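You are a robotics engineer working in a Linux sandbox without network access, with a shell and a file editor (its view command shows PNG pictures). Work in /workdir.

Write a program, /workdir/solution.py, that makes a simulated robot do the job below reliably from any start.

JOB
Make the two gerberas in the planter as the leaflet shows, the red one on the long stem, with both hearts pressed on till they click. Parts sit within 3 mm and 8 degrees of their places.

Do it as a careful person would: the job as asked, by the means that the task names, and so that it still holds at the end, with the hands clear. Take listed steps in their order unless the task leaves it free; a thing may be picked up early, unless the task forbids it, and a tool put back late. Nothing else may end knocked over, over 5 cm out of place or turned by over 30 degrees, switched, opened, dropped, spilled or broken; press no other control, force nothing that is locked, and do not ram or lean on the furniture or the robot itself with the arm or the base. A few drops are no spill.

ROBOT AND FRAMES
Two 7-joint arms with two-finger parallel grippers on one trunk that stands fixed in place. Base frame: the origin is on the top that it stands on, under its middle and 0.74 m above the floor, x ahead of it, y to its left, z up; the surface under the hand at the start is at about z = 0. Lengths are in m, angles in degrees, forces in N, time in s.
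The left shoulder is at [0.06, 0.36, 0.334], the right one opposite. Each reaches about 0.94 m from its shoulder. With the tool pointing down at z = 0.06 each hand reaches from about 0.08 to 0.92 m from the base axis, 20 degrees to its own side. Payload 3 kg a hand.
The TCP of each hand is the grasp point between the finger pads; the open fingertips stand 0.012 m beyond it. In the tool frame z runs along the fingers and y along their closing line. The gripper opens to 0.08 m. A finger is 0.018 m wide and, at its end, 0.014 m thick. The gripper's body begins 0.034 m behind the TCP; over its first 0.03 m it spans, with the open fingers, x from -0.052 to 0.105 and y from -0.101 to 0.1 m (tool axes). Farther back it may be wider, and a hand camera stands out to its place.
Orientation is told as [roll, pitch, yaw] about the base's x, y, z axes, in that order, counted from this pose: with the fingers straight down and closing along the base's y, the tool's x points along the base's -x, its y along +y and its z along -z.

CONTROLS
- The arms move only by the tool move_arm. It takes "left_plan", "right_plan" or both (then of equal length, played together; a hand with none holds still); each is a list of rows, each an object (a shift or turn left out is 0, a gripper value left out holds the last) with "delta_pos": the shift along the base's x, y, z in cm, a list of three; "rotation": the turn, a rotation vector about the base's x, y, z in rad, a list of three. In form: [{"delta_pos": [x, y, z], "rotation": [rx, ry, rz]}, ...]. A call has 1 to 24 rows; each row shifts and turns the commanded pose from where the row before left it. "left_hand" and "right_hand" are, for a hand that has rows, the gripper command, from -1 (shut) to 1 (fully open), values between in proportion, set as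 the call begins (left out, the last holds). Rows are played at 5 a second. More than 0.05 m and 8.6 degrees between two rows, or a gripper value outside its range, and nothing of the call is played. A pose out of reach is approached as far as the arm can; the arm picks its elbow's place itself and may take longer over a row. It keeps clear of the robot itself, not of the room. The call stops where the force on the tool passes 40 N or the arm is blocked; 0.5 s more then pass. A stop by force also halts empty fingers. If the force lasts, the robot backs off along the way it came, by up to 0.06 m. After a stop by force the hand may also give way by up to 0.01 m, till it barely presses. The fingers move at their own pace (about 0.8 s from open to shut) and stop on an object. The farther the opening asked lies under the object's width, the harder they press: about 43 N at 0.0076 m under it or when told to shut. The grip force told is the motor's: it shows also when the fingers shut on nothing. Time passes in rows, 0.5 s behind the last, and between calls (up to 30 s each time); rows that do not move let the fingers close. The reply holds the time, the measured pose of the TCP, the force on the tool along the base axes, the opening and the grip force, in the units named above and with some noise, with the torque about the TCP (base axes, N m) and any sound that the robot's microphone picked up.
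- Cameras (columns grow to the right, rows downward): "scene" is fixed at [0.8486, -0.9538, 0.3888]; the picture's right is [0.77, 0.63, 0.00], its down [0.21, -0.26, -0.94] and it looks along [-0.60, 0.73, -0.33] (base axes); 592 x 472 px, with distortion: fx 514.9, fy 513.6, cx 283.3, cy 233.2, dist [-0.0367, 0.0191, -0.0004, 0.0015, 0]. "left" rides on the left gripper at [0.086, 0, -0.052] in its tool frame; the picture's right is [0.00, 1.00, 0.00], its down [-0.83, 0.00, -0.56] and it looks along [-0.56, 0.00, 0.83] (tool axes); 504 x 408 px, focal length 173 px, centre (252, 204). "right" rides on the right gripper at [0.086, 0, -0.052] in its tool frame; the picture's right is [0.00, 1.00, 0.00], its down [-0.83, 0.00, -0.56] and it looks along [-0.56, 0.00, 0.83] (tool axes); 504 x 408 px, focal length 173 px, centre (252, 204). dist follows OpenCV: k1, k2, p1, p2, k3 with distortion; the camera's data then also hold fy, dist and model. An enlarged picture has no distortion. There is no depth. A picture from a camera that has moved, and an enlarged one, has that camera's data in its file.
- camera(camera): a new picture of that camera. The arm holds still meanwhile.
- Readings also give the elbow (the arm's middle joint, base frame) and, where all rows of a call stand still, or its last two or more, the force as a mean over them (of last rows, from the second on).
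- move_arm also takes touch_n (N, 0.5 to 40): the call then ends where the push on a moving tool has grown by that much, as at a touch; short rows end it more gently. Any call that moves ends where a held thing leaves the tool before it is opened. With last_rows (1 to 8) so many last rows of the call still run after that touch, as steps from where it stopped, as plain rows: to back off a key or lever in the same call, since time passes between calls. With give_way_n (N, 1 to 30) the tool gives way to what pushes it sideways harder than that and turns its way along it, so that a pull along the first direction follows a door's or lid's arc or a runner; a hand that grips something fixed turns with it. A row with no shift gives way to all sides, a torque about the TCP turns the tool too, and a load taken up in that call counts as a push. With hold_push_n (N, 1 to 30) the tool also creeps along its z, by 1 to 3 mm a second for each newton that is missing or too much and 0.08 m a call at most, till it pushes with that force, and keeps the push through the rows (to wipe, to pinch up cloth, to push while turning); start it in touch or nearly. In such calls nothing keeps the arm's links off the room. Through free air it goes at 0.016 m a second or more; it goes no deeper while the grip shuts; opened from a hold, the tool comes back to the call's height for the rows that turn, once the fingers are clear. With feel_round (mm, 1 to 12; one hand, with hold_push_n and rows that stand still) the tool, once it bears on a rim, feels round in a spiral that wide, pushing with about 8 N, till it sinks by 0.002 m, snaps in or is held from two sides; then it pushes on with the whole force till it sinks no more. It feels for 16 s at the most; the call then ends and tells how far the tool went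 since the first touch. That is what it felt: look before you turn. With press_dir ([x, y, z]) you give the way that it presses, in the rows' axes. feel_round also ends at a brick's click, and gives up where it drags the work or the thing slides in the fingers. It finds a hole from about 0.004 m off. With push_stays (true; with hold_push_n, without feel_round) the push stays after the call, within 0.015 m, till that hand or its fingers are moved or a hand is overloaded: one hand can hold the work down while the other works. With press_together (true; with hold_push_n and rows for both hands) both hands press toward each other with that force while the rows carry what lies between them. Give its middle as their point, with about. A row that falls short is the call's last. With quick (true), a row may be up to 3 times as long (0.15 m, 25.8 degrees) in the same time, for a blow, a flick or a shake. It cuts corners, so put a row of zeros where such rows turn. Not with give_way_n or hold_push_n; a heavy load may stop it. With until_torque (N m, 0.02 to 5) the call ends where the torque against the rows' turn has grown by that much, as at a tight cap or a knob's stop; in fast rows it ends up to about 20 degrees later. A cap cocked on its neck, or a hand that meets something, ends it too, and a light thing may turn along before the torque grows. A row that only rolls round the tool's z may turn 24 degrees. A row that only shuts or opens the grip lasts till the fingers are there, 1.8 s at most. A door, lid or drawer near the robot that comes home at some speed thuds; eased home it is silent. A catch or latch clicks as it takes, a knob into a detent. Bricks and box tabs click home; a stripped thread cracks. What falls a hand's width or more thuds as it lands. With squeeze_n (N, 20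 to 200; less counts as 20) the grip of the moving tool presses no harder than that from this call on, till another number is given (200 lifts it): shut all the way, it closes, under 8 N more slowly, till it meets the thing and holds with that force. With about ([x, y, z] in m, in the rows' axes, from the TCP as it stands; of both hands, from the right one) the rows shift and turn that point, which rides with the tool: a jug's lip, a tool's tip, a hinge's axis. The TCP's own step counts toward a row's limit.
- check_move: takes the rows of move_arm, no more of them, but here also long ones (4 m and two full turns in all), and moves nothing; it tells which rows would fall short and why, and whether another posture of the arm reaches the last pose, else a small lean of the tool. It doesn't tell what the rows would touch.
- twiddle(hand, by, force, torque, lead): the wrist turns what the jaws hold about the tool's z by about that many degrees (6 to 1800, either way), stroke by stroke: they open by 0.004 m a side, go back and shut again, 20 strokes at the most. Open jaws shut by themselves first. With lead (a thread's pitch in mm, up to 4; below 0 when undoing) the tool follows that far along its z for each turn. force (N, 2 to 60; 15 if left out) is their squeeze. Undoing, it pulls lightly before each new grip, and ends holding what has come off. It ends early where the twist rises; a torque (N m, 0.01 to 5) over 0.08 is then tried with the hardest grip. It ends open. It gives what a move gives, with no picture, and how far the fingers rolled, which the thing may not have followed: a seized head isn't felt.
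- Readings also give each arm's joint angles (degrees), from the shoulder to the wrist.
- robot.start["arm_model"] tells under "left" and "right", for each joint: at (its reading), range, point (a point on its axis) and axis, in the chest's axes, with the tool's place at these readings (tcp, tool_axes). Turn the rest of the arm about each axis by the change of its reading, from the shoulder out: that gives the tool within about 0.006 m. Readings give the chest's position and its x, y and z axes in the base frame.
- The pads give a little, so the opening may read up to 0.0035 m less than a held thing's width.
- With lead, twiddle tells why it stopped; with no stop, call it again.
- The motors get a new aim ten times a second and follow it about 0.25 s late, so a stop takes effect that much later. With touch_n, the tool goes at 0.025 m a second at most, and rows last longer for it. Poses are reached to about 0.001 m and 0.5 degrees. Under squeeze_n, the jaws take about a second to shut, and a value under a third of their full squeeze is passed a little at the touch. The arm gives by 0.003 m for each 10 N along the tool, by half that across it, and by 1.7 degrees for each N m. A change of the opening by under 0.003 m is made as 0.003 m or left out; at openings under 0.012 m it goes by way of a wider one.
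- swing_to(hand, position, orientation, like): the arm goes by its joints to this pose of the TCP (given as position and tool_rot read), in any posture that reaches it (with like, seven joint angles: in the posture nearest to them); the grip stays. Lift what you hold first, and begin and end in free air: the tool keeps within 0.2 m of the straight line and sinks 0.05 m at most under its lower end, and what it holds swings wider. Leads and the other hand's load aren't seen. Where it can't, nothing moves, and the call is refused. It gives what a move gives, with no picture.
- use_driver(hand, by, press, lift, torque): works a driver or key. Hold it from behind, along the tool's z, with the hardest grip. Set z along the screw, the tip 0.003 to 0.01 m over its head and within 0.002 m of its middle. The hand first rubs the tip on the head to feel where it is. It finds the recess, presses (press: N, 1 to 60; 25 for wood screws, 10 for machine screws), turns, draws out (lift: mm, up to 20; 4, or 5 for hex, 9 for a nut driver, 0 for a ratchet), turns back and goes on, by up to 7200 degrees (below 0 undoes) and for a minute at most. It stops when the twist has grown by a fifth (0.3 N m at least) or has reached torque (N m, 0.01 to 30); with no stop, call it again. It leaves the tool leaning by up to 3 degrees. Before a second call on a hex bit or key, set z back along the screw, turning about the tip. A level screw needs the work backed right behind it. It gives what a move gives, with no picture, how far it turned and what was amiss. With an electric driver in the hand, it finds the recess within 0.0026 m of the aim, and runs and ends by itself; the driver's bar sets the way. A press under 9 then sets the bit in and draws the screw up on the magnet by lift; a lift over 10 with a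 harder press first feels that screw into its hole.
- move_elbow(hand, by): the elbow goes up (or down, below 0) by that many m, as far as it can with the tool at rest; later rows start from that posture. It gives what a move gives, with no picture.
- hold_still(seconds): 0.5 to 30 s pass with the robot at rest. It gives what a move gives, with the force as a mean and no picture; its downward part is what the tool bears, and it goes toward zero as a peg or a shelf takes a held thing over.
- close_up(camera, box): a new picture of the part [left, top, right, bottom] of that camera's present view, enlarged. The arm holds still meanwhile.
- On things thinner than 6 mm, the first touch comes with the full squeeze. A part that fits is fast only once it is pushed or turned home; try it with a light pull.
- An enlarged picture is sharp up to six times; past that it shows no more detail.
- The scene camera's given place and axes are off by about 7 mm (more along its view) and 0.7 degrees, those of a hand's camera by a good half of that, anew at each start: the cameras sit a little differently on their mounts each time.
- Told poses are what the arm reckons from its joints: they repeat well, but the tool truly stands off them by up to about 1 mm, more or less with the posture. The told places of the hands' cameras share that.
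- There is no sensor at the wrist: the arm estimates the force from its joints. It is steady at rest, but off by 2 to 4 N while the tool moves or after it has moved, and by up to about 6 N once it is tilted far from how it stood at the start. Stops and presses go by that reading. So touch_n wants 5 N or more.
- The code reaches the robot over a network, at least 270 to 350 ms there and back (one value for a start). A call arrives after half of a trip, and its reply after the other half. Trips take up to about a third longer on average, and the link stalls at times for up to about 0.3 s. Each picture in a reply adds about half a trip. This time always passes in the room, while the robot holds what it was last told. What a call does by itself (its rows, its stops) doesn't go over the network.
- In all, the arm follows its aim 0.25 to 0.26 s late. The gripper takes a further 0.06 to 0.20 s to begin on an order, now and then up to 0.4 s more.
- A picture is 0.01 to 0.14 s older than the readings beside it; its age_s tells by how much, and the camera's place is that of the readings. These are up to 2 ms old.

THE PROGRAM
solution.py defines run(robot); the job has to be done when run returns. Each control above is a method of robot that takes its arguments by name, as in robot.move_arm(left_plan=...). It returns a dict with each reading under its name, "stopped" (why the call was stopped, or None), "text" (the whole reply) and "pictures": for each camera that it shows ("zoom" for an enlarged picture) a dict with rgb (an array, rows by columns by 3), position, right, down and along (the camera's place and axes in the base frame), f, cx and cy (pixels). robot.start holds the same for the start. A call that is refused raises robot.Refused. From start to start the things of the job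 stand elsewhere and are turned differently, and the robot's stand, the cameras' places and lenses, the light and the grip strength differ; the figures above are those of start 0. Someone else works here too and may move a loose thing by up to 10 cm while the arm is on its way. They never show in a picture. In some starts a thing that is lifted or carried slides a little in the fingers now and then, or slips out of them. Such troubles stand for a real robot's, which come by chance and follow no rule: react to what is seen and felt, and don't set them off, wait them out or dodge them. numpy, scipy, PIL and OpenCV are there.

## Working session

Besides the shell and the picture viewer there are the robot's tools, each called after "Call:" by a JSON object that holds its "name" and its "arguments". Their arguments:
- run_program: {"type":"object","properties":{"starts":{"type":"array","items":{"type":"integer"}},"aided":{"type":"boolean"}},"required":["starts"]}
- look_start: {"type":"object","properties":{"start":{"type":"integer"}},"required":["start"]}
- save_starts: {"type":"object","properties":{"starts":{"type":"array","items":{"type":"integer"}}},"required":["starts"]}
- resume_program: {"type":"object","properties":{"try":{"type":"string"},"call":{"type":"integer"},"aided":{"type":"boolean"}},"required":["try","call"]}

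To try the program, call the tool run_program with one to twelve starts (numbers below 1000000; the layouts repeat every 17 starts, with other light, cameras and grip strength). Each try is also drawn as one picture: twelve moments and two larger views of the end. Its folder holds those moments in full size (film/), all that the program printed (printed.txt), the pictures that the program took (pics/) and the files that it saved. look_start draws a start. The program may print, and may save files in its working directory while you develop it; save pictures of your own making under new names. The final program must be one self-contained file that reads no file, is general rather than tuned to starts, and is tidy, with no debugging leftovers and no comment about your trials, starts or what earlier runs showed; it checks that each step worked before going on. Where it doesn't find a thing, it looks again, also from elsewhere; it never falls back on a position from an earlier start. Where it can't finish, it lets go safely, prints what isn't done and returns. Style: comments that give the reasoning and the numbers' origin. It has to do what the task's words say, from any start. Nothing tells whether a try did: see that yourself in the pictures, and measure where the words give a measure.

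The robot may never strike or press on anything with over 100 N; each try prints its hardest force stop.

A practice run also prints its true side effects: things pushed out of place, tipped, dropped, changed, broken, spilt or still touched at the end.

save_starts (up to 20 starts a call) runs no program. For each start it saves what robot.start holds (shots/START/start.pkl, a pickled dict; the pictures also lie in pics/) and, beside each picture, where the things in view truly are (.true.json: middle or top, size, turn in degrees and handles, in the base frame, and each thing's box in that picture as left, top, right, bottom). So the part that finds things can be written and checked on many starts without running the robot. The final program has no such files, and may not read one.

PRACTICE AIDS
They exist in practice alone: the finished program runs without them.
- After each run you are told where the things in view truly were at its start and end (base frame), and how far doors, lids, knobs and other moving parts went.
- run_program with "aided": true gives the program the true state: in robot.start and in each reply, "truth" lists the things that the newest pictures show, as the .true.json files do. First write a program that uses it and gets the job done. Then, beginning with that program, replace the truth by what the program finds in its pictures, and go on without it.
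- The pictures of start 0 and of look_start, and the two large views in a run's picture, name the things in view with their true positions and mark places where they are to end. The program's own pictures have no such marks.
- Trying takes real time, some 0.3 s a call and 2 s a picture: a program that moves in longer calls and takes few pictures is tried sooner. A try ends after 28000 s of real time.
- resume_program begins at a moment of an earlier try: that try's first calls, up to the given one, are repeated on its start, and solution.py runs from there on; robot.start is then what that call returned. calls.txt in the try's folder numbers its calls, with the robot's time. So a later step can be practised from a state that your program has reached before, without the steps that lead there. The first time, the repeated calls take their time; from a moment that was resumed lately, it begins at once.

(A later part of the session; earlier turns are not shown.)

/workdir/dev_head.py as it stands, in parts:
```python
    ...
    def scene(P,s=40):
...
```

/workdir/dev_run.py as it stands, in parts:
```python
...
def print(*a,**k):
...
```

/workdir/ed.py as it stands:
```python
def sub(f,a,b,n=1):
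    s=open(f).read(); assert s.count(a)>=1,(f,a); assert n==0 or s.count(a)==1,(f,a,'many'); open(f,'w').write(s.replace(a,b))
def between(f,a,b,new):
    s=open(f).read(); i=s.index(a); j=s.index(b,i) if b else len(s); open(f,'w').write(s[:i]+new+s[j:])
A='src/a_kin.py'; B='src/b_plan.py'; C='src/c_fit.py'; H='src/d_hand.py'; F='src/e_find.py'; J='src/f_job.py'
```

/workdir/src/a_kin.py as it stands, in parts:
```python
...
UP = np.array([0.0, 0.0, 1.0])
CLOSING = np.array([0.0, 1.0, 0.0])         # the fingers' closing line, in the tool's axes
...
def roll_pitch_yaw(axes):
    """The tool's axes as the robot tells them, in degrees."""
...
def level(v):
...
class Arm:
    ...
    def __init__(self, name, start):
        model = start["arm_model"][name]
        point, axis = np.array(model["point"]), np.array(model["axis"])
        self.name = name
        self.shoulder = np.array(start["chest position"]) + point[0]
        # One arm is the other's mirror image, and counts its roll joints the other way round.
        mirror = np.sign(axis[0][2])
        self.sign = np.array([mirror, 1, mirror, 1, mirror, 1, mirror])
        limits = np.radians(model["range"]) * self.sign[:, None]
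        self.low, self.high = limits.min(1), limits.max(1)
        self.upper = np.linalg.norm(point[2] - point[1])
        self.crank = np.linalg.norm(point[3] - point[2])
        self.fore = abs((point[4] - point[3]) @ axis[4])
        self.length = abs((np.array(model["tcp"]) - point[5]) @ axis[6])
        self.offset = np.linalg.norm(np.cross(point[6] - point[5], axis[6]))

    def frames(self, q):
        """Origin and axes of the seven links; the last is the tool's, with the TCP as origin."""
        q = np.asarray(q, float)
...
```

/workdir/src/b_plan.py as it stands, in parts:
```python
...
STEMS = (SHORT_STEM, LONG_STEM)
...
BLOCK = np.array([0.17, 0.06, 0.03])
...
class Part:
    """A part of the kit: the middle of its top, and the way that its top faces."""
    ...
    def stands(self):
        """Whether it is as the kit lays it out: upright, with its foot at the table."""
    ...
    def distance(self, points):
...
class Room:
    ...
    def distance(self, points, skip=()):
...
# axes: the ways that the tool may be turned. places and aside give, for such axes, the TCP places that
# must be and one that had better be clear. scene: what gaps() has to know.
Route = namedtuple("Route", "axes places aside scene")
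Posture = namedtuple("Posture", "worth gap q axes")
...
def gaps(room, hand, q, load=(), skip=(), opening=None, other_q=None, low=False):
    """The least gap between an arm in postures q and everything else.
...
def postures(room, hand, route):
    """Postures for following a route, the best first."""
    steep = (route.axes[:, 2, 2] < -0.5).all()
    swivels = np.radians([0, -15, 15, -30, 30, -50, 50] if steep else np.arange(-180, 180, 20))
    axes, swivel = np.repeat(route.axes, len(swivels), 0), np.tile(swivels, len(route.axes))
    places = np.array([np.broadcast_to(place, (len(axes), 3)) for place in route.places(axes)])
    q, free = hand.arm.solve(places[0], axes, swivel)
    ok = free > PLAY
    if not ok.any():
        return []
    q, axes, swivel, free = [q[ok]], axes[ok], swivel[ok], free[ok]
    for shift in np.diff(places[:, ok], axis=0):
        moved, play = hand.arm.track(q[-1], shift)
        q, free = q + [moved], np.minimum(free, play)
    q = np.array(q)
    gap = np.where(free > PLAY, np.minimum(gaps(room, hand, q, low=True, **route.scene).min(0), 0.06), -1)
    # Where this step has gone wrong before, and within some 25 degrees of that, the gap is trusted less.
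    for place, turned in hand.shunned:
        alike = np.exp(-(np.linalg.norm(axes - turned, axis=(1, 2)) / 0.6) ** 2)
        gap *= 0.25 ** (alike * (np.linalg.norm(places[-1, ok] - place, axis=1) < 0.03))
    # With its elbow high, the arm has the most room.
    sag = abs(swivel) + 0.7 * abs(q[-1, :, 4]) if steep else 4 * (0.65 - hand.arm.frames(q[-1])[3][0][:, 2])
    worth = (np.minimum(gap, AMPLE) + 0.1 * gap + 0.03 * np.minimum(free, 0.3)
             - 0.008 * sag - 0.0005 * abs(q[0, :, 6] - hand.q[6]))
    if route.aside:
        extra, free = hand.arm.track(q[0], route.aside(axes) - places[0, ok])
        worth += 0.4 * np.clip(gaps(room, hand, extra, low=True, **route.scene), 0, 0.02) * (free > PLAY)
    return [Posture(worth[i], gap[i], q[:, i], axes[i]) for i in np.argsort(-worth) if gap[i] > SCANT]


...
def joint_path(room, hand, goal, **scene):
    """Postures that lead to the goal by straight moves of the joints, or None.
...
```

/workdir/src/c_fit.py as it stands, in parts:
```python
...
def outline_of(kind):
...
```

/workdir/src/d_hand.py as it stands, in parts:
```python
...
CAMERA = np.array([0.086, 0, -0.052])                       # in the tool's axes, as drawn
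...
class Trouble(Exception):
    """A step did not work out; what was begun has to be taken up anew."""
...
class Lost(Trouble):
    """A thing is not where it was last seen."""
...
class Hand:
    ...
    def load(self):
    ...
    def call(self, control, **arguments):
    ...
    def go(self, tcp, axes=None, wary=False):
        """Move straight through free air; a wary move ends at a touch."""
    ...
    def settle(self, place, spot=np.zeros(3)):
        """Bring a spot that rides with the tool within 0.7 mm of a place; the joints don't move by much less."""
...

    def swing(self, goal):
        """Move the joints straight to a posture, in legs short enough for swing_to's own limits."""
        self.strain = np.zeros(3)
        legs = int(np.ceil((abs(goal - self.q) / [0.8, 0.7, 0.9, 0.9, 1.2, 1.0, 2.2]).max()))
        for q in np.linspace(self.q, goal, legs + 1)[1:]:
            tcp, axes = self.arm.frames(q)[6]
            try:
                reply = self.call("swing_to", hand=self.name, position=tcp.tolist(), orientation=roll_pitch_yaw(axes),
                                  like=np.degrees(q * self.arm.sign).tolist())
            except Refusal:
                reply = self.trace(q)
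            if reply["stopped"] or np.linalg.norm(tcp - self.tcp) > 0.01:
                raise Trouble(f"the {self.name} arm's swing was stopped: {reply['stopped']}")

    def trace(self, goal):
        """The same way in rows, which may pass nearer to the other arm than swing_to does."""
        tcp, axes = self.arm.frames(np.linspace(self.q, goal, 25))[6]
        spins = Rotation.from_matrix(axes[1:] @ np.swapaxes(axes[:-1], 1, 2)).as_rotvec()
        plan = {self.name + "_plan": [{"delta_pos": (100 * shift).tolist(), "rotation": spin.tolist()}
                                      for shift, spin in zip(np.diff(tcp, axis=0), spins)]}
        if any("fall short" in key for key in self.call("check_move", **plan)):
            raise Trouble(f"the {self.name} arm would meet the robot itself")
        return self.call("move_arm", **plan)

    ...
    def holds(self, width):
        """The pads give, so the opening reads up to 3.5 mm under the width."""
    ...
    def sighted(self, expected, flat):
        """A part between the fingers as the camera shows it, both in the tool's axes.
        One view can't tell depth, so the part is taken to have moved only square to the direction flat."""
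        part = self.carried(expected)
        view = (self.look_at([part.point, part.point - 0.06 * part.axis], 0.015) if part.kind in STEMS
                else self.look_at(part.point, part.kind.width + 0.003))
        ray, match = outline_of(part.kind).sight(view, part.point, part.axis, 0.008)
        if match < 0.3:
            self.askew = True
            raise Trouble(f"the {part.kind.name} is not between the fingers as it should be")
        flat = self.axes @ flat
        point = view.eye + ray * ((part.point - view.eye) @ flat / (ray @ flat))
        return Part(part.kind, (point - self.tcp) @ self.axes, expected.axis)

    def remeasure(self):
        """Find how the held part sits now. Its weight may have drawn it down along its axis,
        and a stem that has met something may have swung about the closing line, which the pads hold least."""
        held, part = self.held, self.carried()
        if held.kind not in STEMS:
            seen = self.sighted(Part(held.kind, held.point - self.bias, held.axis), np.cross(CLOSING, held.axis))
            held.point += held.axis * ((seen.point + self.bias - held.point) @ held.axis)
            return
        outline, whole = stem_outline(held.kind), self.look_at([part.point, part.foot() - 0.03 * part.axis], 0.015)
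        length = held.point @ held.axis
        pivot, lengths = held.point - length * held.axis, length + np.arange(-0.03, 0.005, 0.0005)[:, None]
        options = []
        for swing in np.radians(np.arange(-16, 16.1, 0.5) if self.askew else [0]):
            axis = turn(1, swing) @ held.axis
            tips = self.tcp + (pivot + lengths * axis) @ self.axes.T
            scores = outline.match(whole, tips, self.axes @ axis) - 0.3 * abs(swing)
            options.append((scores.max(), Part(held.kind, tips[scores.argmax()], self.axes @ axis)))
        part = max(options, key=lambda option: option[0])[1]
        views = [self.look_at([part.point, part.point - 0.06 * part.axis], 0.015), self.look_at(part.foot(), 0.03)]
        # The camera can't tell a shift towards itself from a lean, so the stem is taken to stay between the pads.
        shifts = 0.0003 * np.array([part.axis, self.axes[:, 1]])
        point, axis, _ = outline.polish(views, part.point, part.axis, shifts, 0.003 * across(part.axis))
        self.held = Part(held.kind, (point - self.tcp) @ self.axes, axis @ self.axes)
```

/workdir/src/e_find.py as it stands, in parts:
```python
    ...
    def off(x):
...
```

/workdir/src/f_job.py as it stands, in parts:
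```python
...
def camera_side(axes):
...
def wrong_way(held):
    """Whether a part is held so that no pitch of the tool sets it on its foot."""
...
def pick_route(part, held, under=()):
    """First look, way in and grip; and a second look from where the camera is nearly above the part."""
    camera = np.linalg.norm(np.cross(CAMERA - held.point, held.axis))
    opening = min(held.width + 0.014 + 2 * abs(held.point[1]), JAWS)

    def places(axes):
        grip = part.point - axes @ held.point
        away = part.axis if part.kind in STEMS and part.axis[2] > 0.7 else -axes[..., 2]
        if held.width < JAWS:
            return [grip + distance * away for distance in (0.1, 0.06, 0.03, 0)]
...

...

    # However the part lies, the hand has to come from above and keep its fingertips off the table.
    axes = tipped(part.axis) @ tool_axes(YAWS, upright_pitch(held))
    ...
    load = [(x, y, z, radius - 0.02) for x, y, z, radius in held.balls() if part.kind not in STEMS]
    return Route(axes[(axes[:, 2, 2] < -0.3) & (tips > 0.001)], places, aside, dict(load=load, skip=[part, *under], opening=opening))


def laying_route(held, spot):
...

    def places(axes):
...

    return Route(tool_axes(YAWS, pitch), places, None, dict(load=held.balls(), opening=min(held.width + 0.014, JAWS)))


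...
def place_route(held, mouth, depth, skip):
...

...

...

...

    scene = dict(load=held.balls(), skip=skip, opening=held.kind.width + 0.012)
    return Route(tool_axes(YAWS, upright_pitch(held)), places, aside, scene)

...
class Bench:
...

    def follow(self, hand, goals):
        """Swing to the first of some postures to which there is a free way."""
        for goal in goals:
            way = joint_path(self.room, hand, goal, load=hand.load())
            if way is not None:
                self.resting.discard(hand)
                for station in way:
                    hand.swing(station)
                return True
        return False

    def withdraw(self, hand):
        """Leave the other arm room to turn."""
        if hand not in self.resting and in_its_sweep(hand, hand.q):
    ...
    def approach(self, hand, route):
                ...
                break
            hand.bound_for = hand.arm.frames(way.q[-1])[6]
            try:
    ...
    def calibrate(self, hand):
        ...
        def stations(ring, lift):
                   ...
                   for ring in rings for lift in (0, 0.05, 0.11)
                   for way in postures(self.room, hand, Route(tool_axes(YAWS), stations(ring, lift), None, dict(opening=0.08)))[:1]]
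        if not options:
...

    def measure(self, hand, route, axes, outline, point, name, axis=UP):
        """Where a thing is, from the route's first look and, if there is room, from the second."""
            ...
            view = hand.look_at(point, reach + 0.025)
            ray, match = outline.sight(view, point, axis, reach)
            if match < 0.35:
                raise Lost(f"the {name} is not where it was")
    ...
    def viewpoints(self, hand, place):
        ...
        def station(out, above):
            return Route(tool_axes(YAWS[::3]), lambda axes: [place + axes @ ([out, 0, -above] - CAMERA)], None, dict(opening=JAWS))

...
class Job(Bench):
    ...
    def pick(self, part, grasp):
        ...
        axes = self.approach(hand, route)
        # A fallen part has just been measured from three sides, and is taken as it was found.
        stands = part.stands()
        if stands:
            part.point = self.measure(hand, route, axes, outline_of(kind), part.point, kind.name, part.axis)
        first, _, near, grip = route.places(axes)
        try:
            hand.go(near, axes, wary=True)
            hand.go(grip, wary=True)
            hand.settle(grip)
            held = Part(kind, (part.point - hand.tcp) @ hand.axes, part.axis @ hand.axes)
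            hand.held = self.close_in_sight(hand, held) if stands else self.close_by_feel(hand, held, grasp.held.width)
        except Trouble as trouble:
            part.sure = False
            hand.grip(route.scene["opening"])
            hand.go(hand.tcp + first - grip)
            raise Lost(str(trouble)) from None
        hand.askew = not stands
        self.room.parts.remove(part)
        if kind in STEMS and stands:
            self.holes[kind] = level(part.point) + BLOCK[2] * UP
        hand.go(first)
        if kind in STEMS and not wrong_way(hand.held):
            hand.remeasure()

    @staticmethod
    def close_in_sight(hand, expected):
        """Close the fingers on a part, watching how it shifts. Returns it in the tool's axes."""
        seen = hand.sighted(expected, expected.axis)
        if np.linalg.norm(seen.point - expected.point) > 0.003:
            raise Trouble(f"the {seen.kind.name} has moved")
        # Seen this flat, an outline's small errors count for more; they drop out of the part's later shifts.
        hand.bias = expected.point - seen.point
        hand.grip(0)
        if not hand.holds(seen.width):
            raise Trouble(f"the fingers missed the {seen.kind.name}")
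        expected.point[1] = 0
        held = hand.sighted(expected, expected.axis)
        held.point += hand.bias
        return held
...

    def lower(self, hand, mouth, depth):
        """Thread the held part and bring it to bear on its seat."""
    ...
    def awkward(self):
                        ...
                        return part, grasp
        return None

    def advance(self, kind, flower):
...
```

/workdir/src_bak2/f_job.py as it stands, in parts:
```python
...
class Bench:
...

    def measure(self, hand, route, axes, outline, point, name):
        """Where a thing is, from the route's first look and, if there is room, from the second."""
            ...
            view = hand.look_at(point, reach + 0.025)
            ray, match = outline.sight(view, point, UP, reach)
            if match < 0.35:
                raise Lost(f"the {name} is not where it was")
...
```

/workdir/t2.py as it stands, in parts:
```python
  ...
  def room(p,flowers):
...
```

```bash
cd /workdir && grep -h "SEARCH" runs/033_start124/log.txt | cut -c1-150; python3 lg.py runs/033_start121 356 366 | cut -c1-170; python3 lg.py runs/033_start121 394 407 | cut -c1-170;  python3 lg.py runs/033_start121 436 450 | cut -c1-170; python3 lg.py runs/033_start121 475 484 | cut -c1-170; python3 lg.py runs/033_start121 513 528 | cut -c1-170; python3 lg.py runs/033_start121 556 572 | cut -c1-170; grep -h "SEARCH" runs/033_start121/log.txt | cut -c1-150; cat mm.py
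```

```text
>>> SEARCH sepal ring [ 0.065 -0.223  0.006] score 1.87 [ 0.062 -0.226  0.006] tilt 0 pics 84
>>> SEARCH sepal ring [ 0.456 -0.304  0.006] score 1.79 [ 0.455 -0.308  0.006] tilt 0 pics 109
>>> SEARCH small yellow ring [0.292 0.222 0.006] score 2.21 [0.29  0.22  0.006] tilt 0 pics 159
356 close_up left look_at<sits<place #106  
   sight 0.55 [0.1 0.1 0. ] sits
   sight 0.67 [0.  0.2 0. ] sits
PICK heart [0.444 0.072 0.014] left worth 0.020 pitch 0.00 True tilt 0
357 left grip<pick<pick t=596.7 [0.3844,0.2408,0.2741] [-0.1,-0.1,20.0] F[-1.4,-0.9,0.6] w=0.0423  
358 swing_to left swing<follow<travel t=598.7 [0.4316,0.1576,0.2117] [-0.1,0.0,-12.4] F[-1.5,-0.4,0.2] w=0.0423 dq=0.1  
359 swing_to left swing<follow<travel t=600.4 [0.4441,0.0721,0.1144] [-0.1,0.0,-45.0] F[-1.3,-1.5,0.0] w=0.0423 dq=1.1  
361 close_up left look_at<measure<pick #107  
   sight 1.02 [-0.6  1.8  0. ] measure
362 left go<pick<pick t=605.1 [0.4433,0.0739,0.045] [0.0,0.1,-45.0] F[-0.9,-1.7,-0.1] w=0.0423  
363 left go<pick<pick t=607.2 [0.4435,0.0735,0.0144] [-0.1,0.1,-45.0] F[-1.2,-0.5,-0.7] w=0.0423  
364 close_up left look_at<sighted<close_in_sight #108  
   sight 0.35 [15.9 -5.1  0. ] sighted
365 left grip<pick<pick t=609.0 [0.4435,0.0735,0.0145] [-0.1,0.1,-45.0] F[-1.2,-0.5,-0.7] w=0.0423  
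366 left go<pick<pick t=610.6 [0.4435,0.0738,0.114] [0.0,0.0,-45.0] F[-0.4,-1.1,-0.3] w=0.0423  
>>> the heart has moved
394 close_up left look_at<look_round<examine #126  
>>> SEARCH heart [0.445 0.073 0.007] score 2.00 [0.444 0.074 0.007] tilt 0 pics 126
PICK heart [0.444 0.074 0.014] right worth 0.019 pitch 0.00 True tilt 0
395 right grip<pick<pick t=654.6 [0.3324,-0.1302,0.7672] [-0.2,0.2,40.3] F[-0.6,-0.2,0.1] w=0.0417  
396 swing_to left swing<follow<rest t=657.3 [0.5764,0.1525,0.4877] [0.0,0.0,-77.4] F[-1.4,-1.1,-1.0] w=0.0801 dq=0.9  
397 swing_to left swing<follow<rest t=659.6 [0.3956,0.2384,0.767] [0.2,-0.2,-19.8] F[-0.4,-0.5,-0.2] w=0.0801 dq=1.3  
398 swing_to right swing<follow<travel t=661.9 [0.4879,0.0657,0.4649] [-0.9,-0.3,-2.2] F[-1.9,0.1,-0.6] w=0.0417 dq=2.5  
399 swing_to right swing<follow<travel t=664.1 [0.4434,0.0739,0.1147] [0.0,0.1,-45.1] F[-1.1,0.0,-0.3] w=0.0417 dq=1.1  
401 close_up right look_at<measure<pick #127  
   sight 1.01 [-0.3  0.1  0. ] measure
402 right go<pick<pick t=668.8 [0.4434,0.0735,0.0447] [-0.1,0.1,-44.9] F[-1.8,-1.2,1.0] w=0.0417  
403 right go<pick<pick t=670.8 [0.4438,0.0739,0.014] [-0.1,0.1,-44.9] F[-1.6,-0.5,0.5] w=0.0417  
404 right go<settle<pick t=671.9 [0.4428,0.0739,0.0142] [-0.1,0.1,-44.9] F[-1.4,-0.5,0.7] w=0.0417  
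405 close_up right look_at<sighted<close_in_sight #128  
   sight 0.25 [15.2 -7.   0. ] sighted
406 right grip<pick<pick t=673.6 [0.4428,0.0739,0.0141] [-0.1,0.1,-44.9] F[-1.5,-0.4,0.7] w=0.0417  
407 right go<pick<pick t=675.2 [0.4429,0.0738,0.1145] [-0.1,0.0,-44.9] F[-1.3,0.4,-0.2] w=0.0417  
>>> the heart is not between the fingers as it should be
436 close_up left look_at<look_round<examine #146  
>>> SEARCH heart [0.443 0.073 0.007] score 2.03 [0.444 0.074 0.007] tilt 0 pics 146
PICK heart [0.105 0.062 0.014] left worth 0.016 pitch 0.50 True tilt 0
437 left grip<pick<pick t=724.2 [0.5236,0.1537,0.1753] [0.1,0.0,-134.9] F[-0.7,-0.8,0.0] w=0.042  
438 swing_to left swing<follow<travel t=727.2 [0.3964,0.0072,0.1377] [-6.7,0.1,-89.3] F[-0.7,-0.3,-0.8] w=0.042 dq=0.9  
439 swing_to left swing<follow<travel t=729.8 [0.2321,-0.0984,0.1623] [-10.6,6.8,-44.3] F[-0.8,-0.4,0.3] w=0.042 dq=1.4  
440 swing_to left swing<follow<travel t=731.7 [0.1541,0.0531,0.1045] [-0.2,28.7,-10.0] F[-0.8,-2.0,0.8] w=0.042 dq=1.6  
442 close_up left look_at<measure<pick #147  
   sight 0.68 [1.7 0.6 0. ] measure
444 left go<measure<pick t=736.2 [0.13,0.0575,0.0583] [-0.2,28.7,-10.1] F[0.2,-1.6,0.8] w=0.042  
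445 close_up left look_at<measure<pick #148  
   sight 0.91 [-1.3 -0.2 -0. ] measure
446 left go<pick<pick t=738.4 [0.1227,0.0598,0.0422] [0.4,28.5,-9.7] F[-0.7,-1.4,0.7] w=0.042  
447 left go<pick<pick t=740.5 [0.107,0.0627,0.0162] [0.5,28.5,-9.8] F[-0.2,-1.1,0.5] w=0.042  
448 left go<settle<pick t=741.6 [0.1084,0.062,0.0161] [0.4,28.5,-9.8] F[-0.3,-0.4,0.4] w=0.042  
449 close_up left look_at<sighted<close_in_sight #149  
   sight 0.72 [-0.1  0.1  0. ] sighted
450 left grip<close_in_sight<pick t=744.2 [0.1084,0.062,0.0161] [0.4,28.5,-9.8] F[-0.2,-0.5,0.5] w=0.0265  
475 close_up left look_at<sits<place #154  
   sight 0.17 [-2.1 -0.5  0. ] sits
   sight 0.86 [-0.4 -0.7  0. ] sits
PICK heart [0.444 0.074 0.014] left worth 0.020 pitch 0.00 True tilt 0
476 left grip<pick<pick t=781.2 [0.2915,0.1706,0.2495] [0.2,28.3,-79.9] F[-0.5,-0.2,0.5] w=0.0425  
477 swing_to left swing<follow<travel t=783.6 [0.4437,0.0732,0.1145] [-0.1,0.1,-45.2] F[-0.2,-1.5,0.8] w=0.0425 dq=0.3  
479 close_up left look_at<measure<pick #155  
   sight 1.03 [-0.2 -0.1  0. ] measure
480 left go<pick<pick t=788.2 [0.4439,0.0738,0.0443] [-0.1,0.0,-44.7] F[-0.7,-1.1,0.4] w=0.0425  
481 left go<pick<pick t=790.3 [0.4438,0.0737,0.0148] [-0.1,0.0,-44.7] F[-0.6,-1.0,-0.4] w=0.0425  
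482 close_up left look_at<sighted<close_in_sight #156  
   sight 0.39 [  2.9 -16.3   0. ] sighted
483 left grip<pick<pick t=792.0 [0.4438,0.0737,0.015] [-0.1,0.0,-44.7] F[-0.6,-1.0,-0.4] w=0.0425  
484 left go<pick<pick t=793.7 [0.4432,0.0739,0.1149] [0.0,-0.1,-44.7] F[-0.1,-1.4,-0.7] w=0.0425  
>>> the heart has moved
513 close_up left look_at<look_round<examine #174  
>>> SEARCH heart [0.444 0.073 0.007] score 1.99 [0.444 0.074 0.007] tilt 0 pics 174
PICK heart [0.444 0.074 0.014] right worth 0.019 pitch 0.00 True tilt 0
514 right grip<pick<pick t=836.1 [0.3328,-0.1305,0.7671] [0.2,0.1,40.0] F[-1.8,0.4,-0.1] w=0.0417  
515 swing_to left swing<follow<rest t=838.7 [0.5763,0.1515,0.4882] [0.1,0.0,-77.6] F[-1.1,-1.4,0.3] w=0.0796 dq=1.5  
516 swing_to left swing<follow<rest t=841.2 [0.395,0.2387,0.7669] [0.0,-0.1,-20.1] F[-0.8,-1.5,0.4] w=0.0796 dq=0.3  
517 swing_to right swing<follow<travel t=843.4 [0.4923,0.0607,0.464] [0.2,0.4,-2.7] F[-1.6,0.4,-1.1] w=0.0417 dq=4.6  
518 swing_to right swing<follow<travel t=845.6 [0.4442,0.0739,0.1142] [0.3,-0.1,-45.2] F[-1.6,-0.8,-1.1] w=0.0417 dq=1.2  
520 close_up right look_at<measure<pick #175  
   sight 1.04 [-0.6  0.1  0. ] measure
522 right go<measure<pick t=851.3 [0.4867,0.0297,0.0553] [0.2,0.0,-45.1] F[-2.2,0.6,-0.9] w=0.0417  
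523 close_up right look_at<measure<pick #176  
   sight 0.82 [-0.  -0.4  0. ] measure
524 right go<pick<pick t=855.3 [0.4427,0.0739,0.0435] [-0.2,0.2,-45.1] F[-0.6,-0.2,-0.1] w=0.0417  
525 right go<pick<pick t=857.4 [0.4432,0.0734,0.0149] [-0.1,0.3,-45.1] F[-0.3,-1.0,-1.3] w=0.0417  
526 close_up right look_at<sighted<close_in_sight #177  
   sight 0.46 [17. -6.  0.] sighted
527 right grip<pick<pick t=859.0 [0.4431,0.0733,0.0149] [-0.2,0.3,-45.1] F[-0.2,-1.0,-1.4] w=0.0417  
528 right go<pick<pick t=860.7 [0.4428,0.0733,0.1148] [-0.2,-0.1,-45.0] F[-0.6,0.0,-0.6] w=0.0417  
>>> the heart has moved
556 close_up left look_at<look_round<examine #195  
>>> SEARCH heart [0.445 0.073 0.007] score 2.11 [0.444 0.074 0.007] tilt 0 pics 195
PICK heart [0.444 0.074 0.014] right worth 0.012 pitch 0.25 True tilt 0
557 right grip<pick<pick t=906.1 [0.3329,-0.1302,0.7671] [-0.1,0.0,40.1] F[-1.1,-1.9,-1.4] w=0.0417  
558 swing_to left swing<follow<rest t=908.8 [0.5771,0.152,0.4886] [0.3,-0.2,-77.2] F[-0.6,-0.6,0.1] w=0.0796 dq=1.1  
559 swing_to left swing<follow<rest t=911.3 [0.3954,0.238,0.767] [0.0,-0.1,-20.0] F[-1.1,-0.6,0.2] w=0.0796 dq=1.0  
560 swing_to right swing<follow<travel t=913.5 [0.4635,0.0933,0.4362] [3.4,2.6,88.3] F[-1.3,-0.1,-0.1] w=0.0417 dq=2.5  
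561 swing_to right swing<follow<travel t=915.6 [0.4254,0.0916,0.113] [0.3,14.2,134.9] F[-1.1,0.2,-0.8] w=0.0417 dq=3.1  
563 close_up right look_at<measure<pick #196  
   sight 0.93 [-0.2 -0.5  0. ] measure
565 right go<measure<pick t=920.2 [0.4115,0.1059,0.0569] [0.3,14.3,134.8] F[-1.1,-0.9,-0.2] w=0.0417  
566 close_up right look_at<measure<pick #197  
   sight 0.96 [ 0.1 -0.2  0. ] measure
567 right go<pick<pick t=923.3 [0.4376,0.0793,0.045] [-0.4,14.2,135.2] F[-1.8,-0.9,-0.6] w=0.0417  
568 right go<pick<pick t=925.4 [0.4436,0.0733,0.0169] [-0.4,14.2,135.1] F[-1.7,0.1,-0.2] w=0.0417  
569 right go<settle<pick t=926.4 [0.4423,0.0731,0.016] [-0.4,14.2,135.1] F[-1.2,0.0,-0.5] w=0.0417  
570 right go<settle<pick t=927.5 [0.4435,0.0744,0.0168] [-0.4,14.2,135.1] F[-1.3,-0.4,0.0] w=0.0417  
571 right go<settle<pick t=928.6 [0.4422,0.0733,0.0158] [-0.4,14.2,135.1] F[-0.9,-0.4,-0.7] w=0.0417  
572 right go<settle<pick t=929.7 [0.4432,0.0733,0.0169] [-0.4,14.2,135.1] F[-1.0,-0.3,-0.7] w=0.0417  
>>> SEARCH heart [0.445 0.073 0.007] score 2.00 [0.444 0.074 0.007] tilt 0 pics 126
>>> SEARCH heart [0.443 0.073 0.007] score 2.03 [0.444 0.074 0.007] tilt 0 pics 146
>>> SEARCH heart [0.444 0.073 0.007] score 1.99 [0.444 0.074 0.007] tilt 0 pics 174
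>>> SEARCH heart [0.445 0.073 0.007] score 2.11 [0.444 0.074 0.007] tilt 0 pics 195
# mm.py RUN k1 k2 ... : the program's k-th pictures (the # numbers of log.txt)
import sys,cv2,glob,numpy as np
run=sys.argv[1]; ims=[]; F=sorted([f for f in glob.glob(f'{run}/pics/*.png') if '/000_' not in f],key=lambda f:int(f.split('/')[-1].split('_')[0]))
for n in sys.argv[2:]:
    im=cv2.resize(cv2.imread(F[int(n)-1]),(504,408)); cv2.putText(im,n,(4,18),0,.6,(255,0,0),2); ims.append(im)
c=min(len(ims),4)
while len(ims)%c: ims.append(ims[0]*0)
cv2.imwrite('m1.png',np.vstack([np.hstack(ims[i:i+c]) for i in range(0,len(ims),c)]))
```

```bash
cd /workdir && grep -ho "dq=[0-9.]*" runs/03[123]*/log.txt | cut -c4- | python3 -c "
import sys,numpy as np
x=np.array([float(l) for l in sys.stdin]); print(len(x),[(t,int((x>t).sum())) for t in (3,5,8,10,12,15,20,30)])"; grep -h "dq=\(1[2-9]\|[2-9][0-9]\)\." runs/03[123]*/log.txt | sed 's/F\[[^]]*\]//' | cut -c1-190 | head -20; grep -c "trace<" runs/03[123]*/log.txt
```

```text
2650 [(3, 810), (5, 348), (8, 120), (10, 65), (12, 47), (15, 19), (20, 11), (30, 4)]
289 528s swing_to right swing<follow<travel t=452.9 [0.5246,0.0233,0.5102] [1.6,-8.6,37.5]  w=0.0329 q=[27,2,12,92,1,77,2] dq=16.5  
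117 192s swing_to left swing<follow<travel t=194.7 [0.2451,-0.1057,0.2394] [0.2,0.0,14.9]  w=0.0055 q=[66,-1,2,134,0,47,83] dq=14.8  
158 336s swing_to right swing<follow<travel t=294.6 [0.0634,-0.1957,0.4631] [-29.2,-32.4,52.3]  w=0.0174 q=[97,-75,21,156,-22,102,55] dq=13.7  
188 385s swing_to left swing<follow<travel t=337.0 [0.4362,-0.0269,0.4047] [7.1,1.6,-2.4]  w=0.0799 q=[39,0,8,107,-4,80,46] dq=15.0  
249 534s swing_to left swing<follow<travel t=468.9 [0.3941,-0.0386,0.3003] [0.3,0.0,-49.9]  w=0.033 q=[38,-3,12,127,0,56,0] dq=12.4  
337 704s swing_to right swing<follow<travel t=625.2 [0.58,-0.36,0.3001] [0.3,0.1,-0.3]  w=0.033 q=[15,-3,-15,127,0,56,1] dq=14.7  
423 843s swing_to left swing<follow<travel t=755.0 [0.3105,-0.05,0.3689] [0.9,16.4,-54.3]  w=0.0799 q=[43,-3,15,114,1,85,3] dq=13.4  
437 876s swing_to left swing<follow<travel t=786.0 [0.1944,-0.142,0.3006] [-0.1,0.0,91.1]  w=0.0333 q=[62,-3,13,127,1,56,-194] dq=12.7  
439 881s swing_to left swing<follow<travel t=792.3 [0.157,-0.1154,0.2128] [0.5,0.3,-96.3]  w=0.0333 q=[59,0,20,139,0,42,-17] dq=20.2  
440 882s swing_to left swing<follow<travel t=795.4 [0.135,-0.0953,0.177] [0.1,-0.1,-9.9]  w=0.0333 q=[59,0,22,144,0,36,71] dq=31.6  
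676 1366s swing_to right swing<follow<travel t=1206.0 [0.385,0.0953,0.3105] [0.0,-0.1,-149.3]  w=0.0799 q=[43,3,12,118,-1,59,-156] dq=13.8  
786 1584s swing_to left swing<follow<hand_over t=1393.1 [0.1977,0.0282,0.8274] [-19.8,-42.7,-45.4]  w=0.0328 q=[13,-43,17,94,42,89,-10] dq=25.6  
1179 2430s swing_to right swing<follow<travel t=2161.1 [0.2979,0.0344,0.2003] [0.3,0.1,-45.0]  w=0.0799 q=[44,-3,15,144,1,39,103] dq=15.0  
1355 2848s swing_to left swing<follow<travel t=2591.6 [0.1946,-0.1429,0.2998] [-0.1,0.1,32.0]  w=0.0799 q=[62,-3,13,127,1,56,106] dq=13.1  
1477 3097s swing_to left swing<follow<travel t=2821.2 [0.2262,-0.1039,0.2476] [-7.3,-0.2,150.3]  w=0.0799 q=[65,-1,7,132,-6,54,-134] dq=31.7  
1651 3539s swing_to left swing<follow<travel t=3187.6 [0.2108,-0.1389,0.2774] [4.4,-16.3,13.0]  w=0.0799 q=[51,2,27,124,-20,60,103] dq=12.8  
2347 5147s swing_to left swing<follow<travel t=4644.9 [0.2894,-0.2124,0.4132] [-15.7,26.3,127.2]  w=0.0798 q=[65,0,8,113,-31,52,-140] dq=32.3  
2395 5258s swing_to left swing<follow<travel t=4758.1 [0.304,-0.138,0.3768] [0.1,0.1,-86.1]  w=0.0798 q=[50,0,14,112,0,68,-22] dq=12.7  
2679 5865s swing_to left swing<follow<travel t=5280.8 [0.2106,-0.1381,0.2763] [4.5,-16.1,13.0]  w=0.0797 q=[53,2,25,125,-19,60,102] dq=13.9  
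683 1299s swing_to left swing<follow<travel t=1164.3 [0.2419,0.0174,0.1167] [0.0,0.0,-60.0]  w=0.0341 q=[47,0,15,158,0,22,2] dq=15.0  
runs/031_start107/log.txt:0
runs/031_start52/log.txt:2
runs/032_start37/log.txt:8
runs/032_start39/log.txt:6
runs/032_start40/log.txt:6
runs/033_start120/log.txt:0
runs/033_start121/log.txt:0
runs/033_start122/log.txt:0
runs/033_start123/log.txt:10
runs/033_start124/log.txt:2
runs/033_start125/log.txt:0
```

```bash
cd /workdir && python3 mm.py runs/033_start121 108 128 156 177 149 198 199 107 && cp m1.png m2.png; python3 lg.py runs/033_start124 430 444 | cut -c1-170
```

```text
430 close_up left look_at<sits<place #139  
   sight 0.61 [-0.4  0.3  0. ] sits
   sight 0.72 [-0.4  0.3  0. ] sits
PICK small yellow ring [0.291 0.222 0.011] right worth 0.017 pitch -0.35 False tilt 0
431 right grip<pick<pick t=713.7 [0.3948,-0.2384,0.7672] [0.1,-0.1,20.0] F[-0.1,0.8,-1.4] w=0.0327  {'stops so far': '1, the hardest at 40 N'}
432 swing_to left swing<follow<rest t=716.1 [0.2126,-0.12,0.3634] [6.5,19.0,-55.1] F[0.3,-2.1,0.1] w=0.0308 dq=2.2  {'stops so far': '1, the hardest at 40 N'}
433 swing_to left swing<follow<rest t=718.0 [0.1749,-0.0003,0.49] [12.4,38.5,-53.9] F[1.6,-1.8,-0.5] w=0.0308 dq=4.5  {'stops so far': '1, the hardest at 40 N'}
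434 swing_to left swing<follow<rest t=720.2 [0.1828,0.0249,0.7672] [-0.2,-0.1,-70.0] F[0.4,-1.5,-0.7] w=0.0308 dq=8.3  {'stops so far': '1, the hardest at 40 N'}
435 swing_to right swing<follow<travel t=722.5 [0.5278,0.0203,0.5134] [1.5,-9.1,37.7] F[-1.8,-0.1,0.2] w=0.0327 dq=17.9  {'stops so far': '1, the hardest at 40 N'}
436 swing_to right swing<follow<travel t=724.8 [0.3845,0.1614,0.2202] [0.1,-18.5,55.0] F[-0.7,1.0,0.1] w=0.0327 dq=1.8  {'stops so far': '1, the hardest at 40 N'}
437 swing_to right swing<follow<travel t=726.2 [0.2739,0.1914,0.1137] [0.0,-20.4,59.9] F[-0.8,0.1,-1.3] w=0.0327 dq=1.3  {'stops so far': '1, the hardest at 40 N'}
439 close_up right look_at<measure<pick #140  
   sight 0.87 [-1.2 -2.2 -0. ] measure
440 right go<pick<pick t=730.6 [0.2839,0.2098,0.0463] [0.3,-19.7,59.9] F[-1.3,-0.3,-0.1] w=0.0327  {'stops so far': '1, the hardest at 40 N'}
441 right go<pick<pick t=732.6 [0.2892,0.2193,0.0195] [0.3,-19.7,59.9] F[-2.1,0.0,-0.5] w=0.0327  {'stops so far': '1, the hardest at 40 N'}
442 close_up right look_at<sighted<close_in_sight #141  
   sight 0.67 [-1.8 -2.6 -0. ] sighted
443 right grip<pick<pick t=734.1 [0.2891,0.2193,0.0196] [0.3,-19.7,59.9] F[-2.0,0.0,-0.4] w=0.0327  {'stops so far': '1, the hardest at 40 N'}
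444 right go<pick<pick t=735.7 [0.2716,0.1894,0.1127] [-0.1,-19.7,60.1] F[-1.2,0.3,-1.2] w=0.0327  {'stops so far': '1, the hardest at 40 N'}
>>> the small yellow ring has moved
```

View /workdir/m2.png

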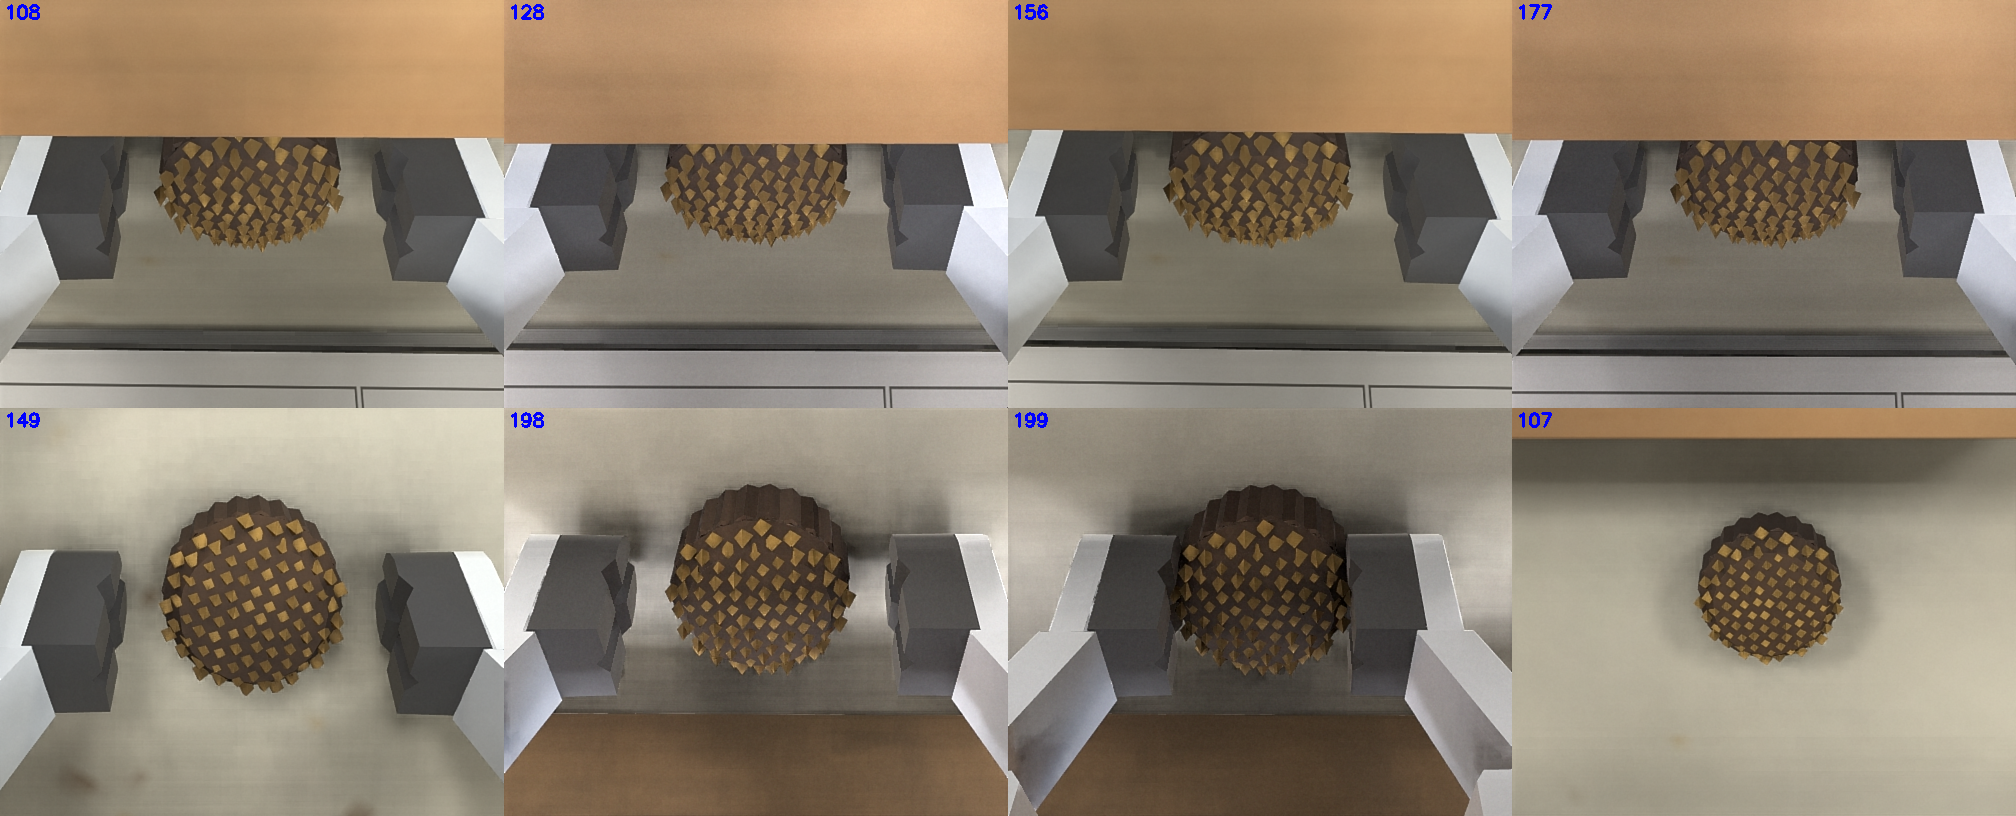

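```bash
cd /workdir && cat > e9.py <<'EOF'
from ed import *
sub(A,'''        self.offset = np.linalg.norm(np.cross(point[6] - point[5], axis[6]))
''','''        self.offset = np.linalg.norm(np.cross(point[6] - point[5], axis[6]))
        # The elbow is kept 15 degrees short of straight, lest it snap through; that costs 1 cm of reach.
        self.low[3] = np.arctan2(self.crank, self.upper) + np.arctan2(self.crank, self.fore) + np.radians(15)
''')
between(H,"    def swing(self, goal):","    def trace(self",'''    def swing(self, way):
        """Move the joints straight from posture to posture, in legs short enough for swing_to's own limits.
        Tells whether it got to the end; it halts before, where the arm has chosen a posture over 11 degrees off."""
        self.strain, legs = np.zeros(3), [self.q]
        for goal in way:
            count = int((abs(goal - legs[-1]) / [0.8, 0.7, 0.9, 0.9, 1.2, 1.0, 2.2]).max()) + 1
            legs += list(np.linspace(legs[-1], goal, count + 1)[1:])
        for last, q in zip(legs, legs[1:]):
            if abs(last - self.q).max() > 0.2:
                return False
            tcp, axes = self.arm.frames(q)[6]
            try:
                reply = self.call("swing_to", hand=self.name, position=tcp.tolist(), orientation=roll_pitch_yaw(axes),
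                                  like=np.degrees(q * self.arm.sign).tolist())
            except Refusal:
                reply = self.trace(q)
            if reply["stopped"] or np.linalg.norm(tcp - self.tcp) > 0.01:
                raise Trouble(f"the {self.name} arm's swing was stopped: {reply['stopped']}")
        return True

''')
between(J,"    def follow(self, hand, goals):","    def withdraw(self",'''    def follow(self, hand, goals):
        """Swing to the first of some postures to which there is a free way; where the arm strays from it, find a new one."""
        for goal in goals:
            for _ in range(6):
                way = joint_path(self.room, hand, goal, load=hand.load())
                if way is None:
                    break
                self.resting.discard(hand)
                if hand.swing(way):
                    return True
        return False

''')
sub(J,"            hand.bound_for = hand.arm.frames(way.q[-1])[6]","            hand.bound_for = route.places(way.axes)[-1], way.axes")
# line of sight
sub(B,'''# must be and one that had better be clear. scene: what gaps() has to know.
Route = namedtuple("Route", "axes places aside scene")''','''# must be and one that had better be clear; watched, a place that the camera should see in the end.
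# scene: what gaps() has to know.
Route = namedtuple("Route", "axes places scene aside watched", defaults=(None, None))''')
sub(B,'''    # Where this step has gone wrong''','''    if route.watched:
        sight = np.linspace(route.watched(axes), places[-1, ok] + axes @ CAMERA, 20)
        gap[room.distance(sight, route.scene["skip"]).min(0) < 0] /= 4
    # Where this step has gone wrong''')
sub(J,'''    # However the part lies,''','''    def near_edge(axes):
        return part.point - min(part.kind.height - 0.002, 0.02) * UP + part.kind.width / 2 * camera_side(axes)

    # However the part lies,''')
sub(J,'''    return Route(axes[(axes[:, 2, 2] < -0.3) & (tips > 0.001)], places, aside, dict(load=load, skip=[part, *under], opening=opening))''',
'''    scene = dict(load=load, skip=[part, *under], opening=opening)
    return Route(axes[(axes[:, 2, 2] < -0.3) & (tips > 0.001)], places, scene, *((aside, near_edge) if part.stands() else ()))''')
sub(J,"places, None, dict(","places, dict(",0)
sub(J,"places, aside, scene)","places, scene, aside)")
sub(J,"stations(ring, lift), None, dict(","stations(ring, lift), dict(")
sub(J,"- CAMERA)], None, dict(","- CAMERA)], dict(")
# closing by feel where it isn't seen
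sub(H,'''        """A part between the fingers as the camera shows it, both in the tool's axes.''','''        """A part between the fingers as the camera shows it, both in the tool's axes; or None.''')
sub(H,'''            self.askew = True
            raise Trouble(f"the {part.kind.name} is not between the fingers as it should be")
''','''            return None
''')
sub(H,'''np.cross(CLOSING, held.axis))
            held.point +=''','''np.cross(CLOSING, held.axis))
            if seen is None:
                self.askew = True
                raise Trouble(f"the {held.kind.name} is not between the fingers as it should be")
            held.point +=''')
between(J,"        # A fallen part has just been measured","    def lower(self",'''        # A fallen part has just been measured from three sides, and is taken as it was found.
        if part.stands():
            part.point = self.measure(hand, route, axes, outline_of(kind), part.point, kind.name)
        first, _, near, grip = route.places(axes)
        try:
            hand.go(near, axes, wary=True)
            hand.go(grip, wary=True)
            hand.settle(grip)
            self.close_on(hand, part, grasp.held.width)
        except Trouble as trouble:
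            part.sure = False
            hand.grip(route.scene["opening"])
            hand.go(hand.tcp + first - grip)
            raise Lost(str(trouble)) from None
        self.room.parts.remove(part)
        if kind in STEMS and part.stands():
            self.holes[kind] = level(part.point) + BLOCK[2] * UP
        hand.go(first)
        if kind in STEMS and not wrong_way(hand.held):
            hand.remeasure()

    @staticmethod
    def close_on(hand, part, width):
        """Close the fingers on a part, watching how it shifts. Where that can't be seen, it counts as held askew."""
        held = Part(part.kind, (part.point - hand.tcp) @ hand.axes, part.axis @ hand.axes)
        before = hand.sighted(held, held.axis) if part.stands() else None
        hand.grip(0)
        if hand.opening < 0.75 * width - 0.002:
            raise Trouble(f"the fingers missed the {part.kind.name}")
        # Seen this flat, an outline's small errors count for more; they drop out of the part's later shifts.
        hand.bias = held.point - (before or held).point
        held.point[1], held.width = 0, max(hand.opening, width)
        after = before and np.linalg.norm(hand.bias) < 0.004 and hand.holds(width) and hand.sighted(held, held.axis)
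        if after:
            held.point = after.point + hand.bias
        hand.held, hand.askew = held, not after

''')
sub(J,"    def measure(self, hand, route, axes, outline, point, name, axis=UP):","    def measure(self, hand, route, axes, outline, point, name):")
sub(J,"outline.sight(view, point, axis, reach)\n            if match < 0.35","outline.sight(view, point, UP, reach)\n            if match < 0.35")
EOF
PYTHONPATH=. python3 e9.py && grep -n "Route(" src/*.py && grep -n "\.width" src/*.py | cut -c1-170
```

```text
src/f_job.py:52:    return Route(axes[(axes[:, 2, 2] < -0.3) & (tips > 0.001)], places, scene, *((aside, near_edge) if part.stands() else ()))
src/f_job.py:67:    return Route(tool_axes(YAWS, pitch), places, dict(load=held.balls(), opening=min(held.width + 0.014, JAWS)))
src/f_job.py:75:    return Route(tipped(part.axis) @ tool_axes(YAWS[::6], upright_pitch(held)), places, dict(opening=JAWS))
src/f_job.py:95:    return Route(tool_axes(YAWS, upright_pitch(held)), places, scene, aside)
src/f_job.py:329:                   for way in postures(self.room, hand, Route(tool_axes(YAWS), stations(ring, lift), dict(opening=0.08)))[:1]]
src/f_job.py:384:            return Route(tool_axes(YAWS[::3]), lambda axes: [place + axes @ ([out, 0, -above] - CAMERA)], dict(opening=JAWS))
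src/b_plan.py:38:        self.width = kind.width     # between the fingers
src/b_plan.py:54:        return np.minimum(to_drum(points, self.foot(), self.kind.width / 2, self.kind.height, self.axis),
src/b_plan.py:97:    held.width = min(2 * kind.radius, JAWS)
src/b_plan.py:98:    if held.width == JAWS:
src/b_plan.py:108:    held.width = 0.008
src/d_hand.py:82:        if self.held and ("left the tool" in str(reply.get("stopped")) or self.opening < 0.4 * self.held.width):
src/d_hand.py:221:                else self.look_at(part.point, part.kind.width + 0.003))
src/f_job.py:28:    opening = min(held.width + 0.014 + 2 * abs(held.point[1]), JAWS)
src/f_job.py:33:        if held.width < JAWS:
src/f_job.py:44:        return part.point - min(part.kind.height - 0.002, 0.02) * UP + part.kind.width / 2 * camera_side(axes)
src/f_job.py:67:    return Route(tool_axes(YAWS, pitch), places, dict(load=held.balls(), opening=min(held.width + 0.014, JAWS)))
src/f_job.py:94:    scene = dict(load=held.balls(), skip=skip, opening=held.kind.width + 0.012)
src/f_job.py:530:            self.close_on(hand, part, grasp.held.width)
src/f_job.py:553:        held.point[1], held.width = 0, max(hand.opening, width)
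src/f_job.py:649:            if hand.holds(HEART.width):
src/f_job.py:653:            hand.let_go(HEART.width + 0.012)
src/f_job.py:726:        taker.grip(kind.width + 0.014)
src/f_job.py:737:            if not taker.holds(kind.width):
src/f_job.py:739:            giver.let_go(min(giver.held.width + 0.02, JAWS))
src/f_job.py:743:                taker.grip(kind.width + 0.014)
```

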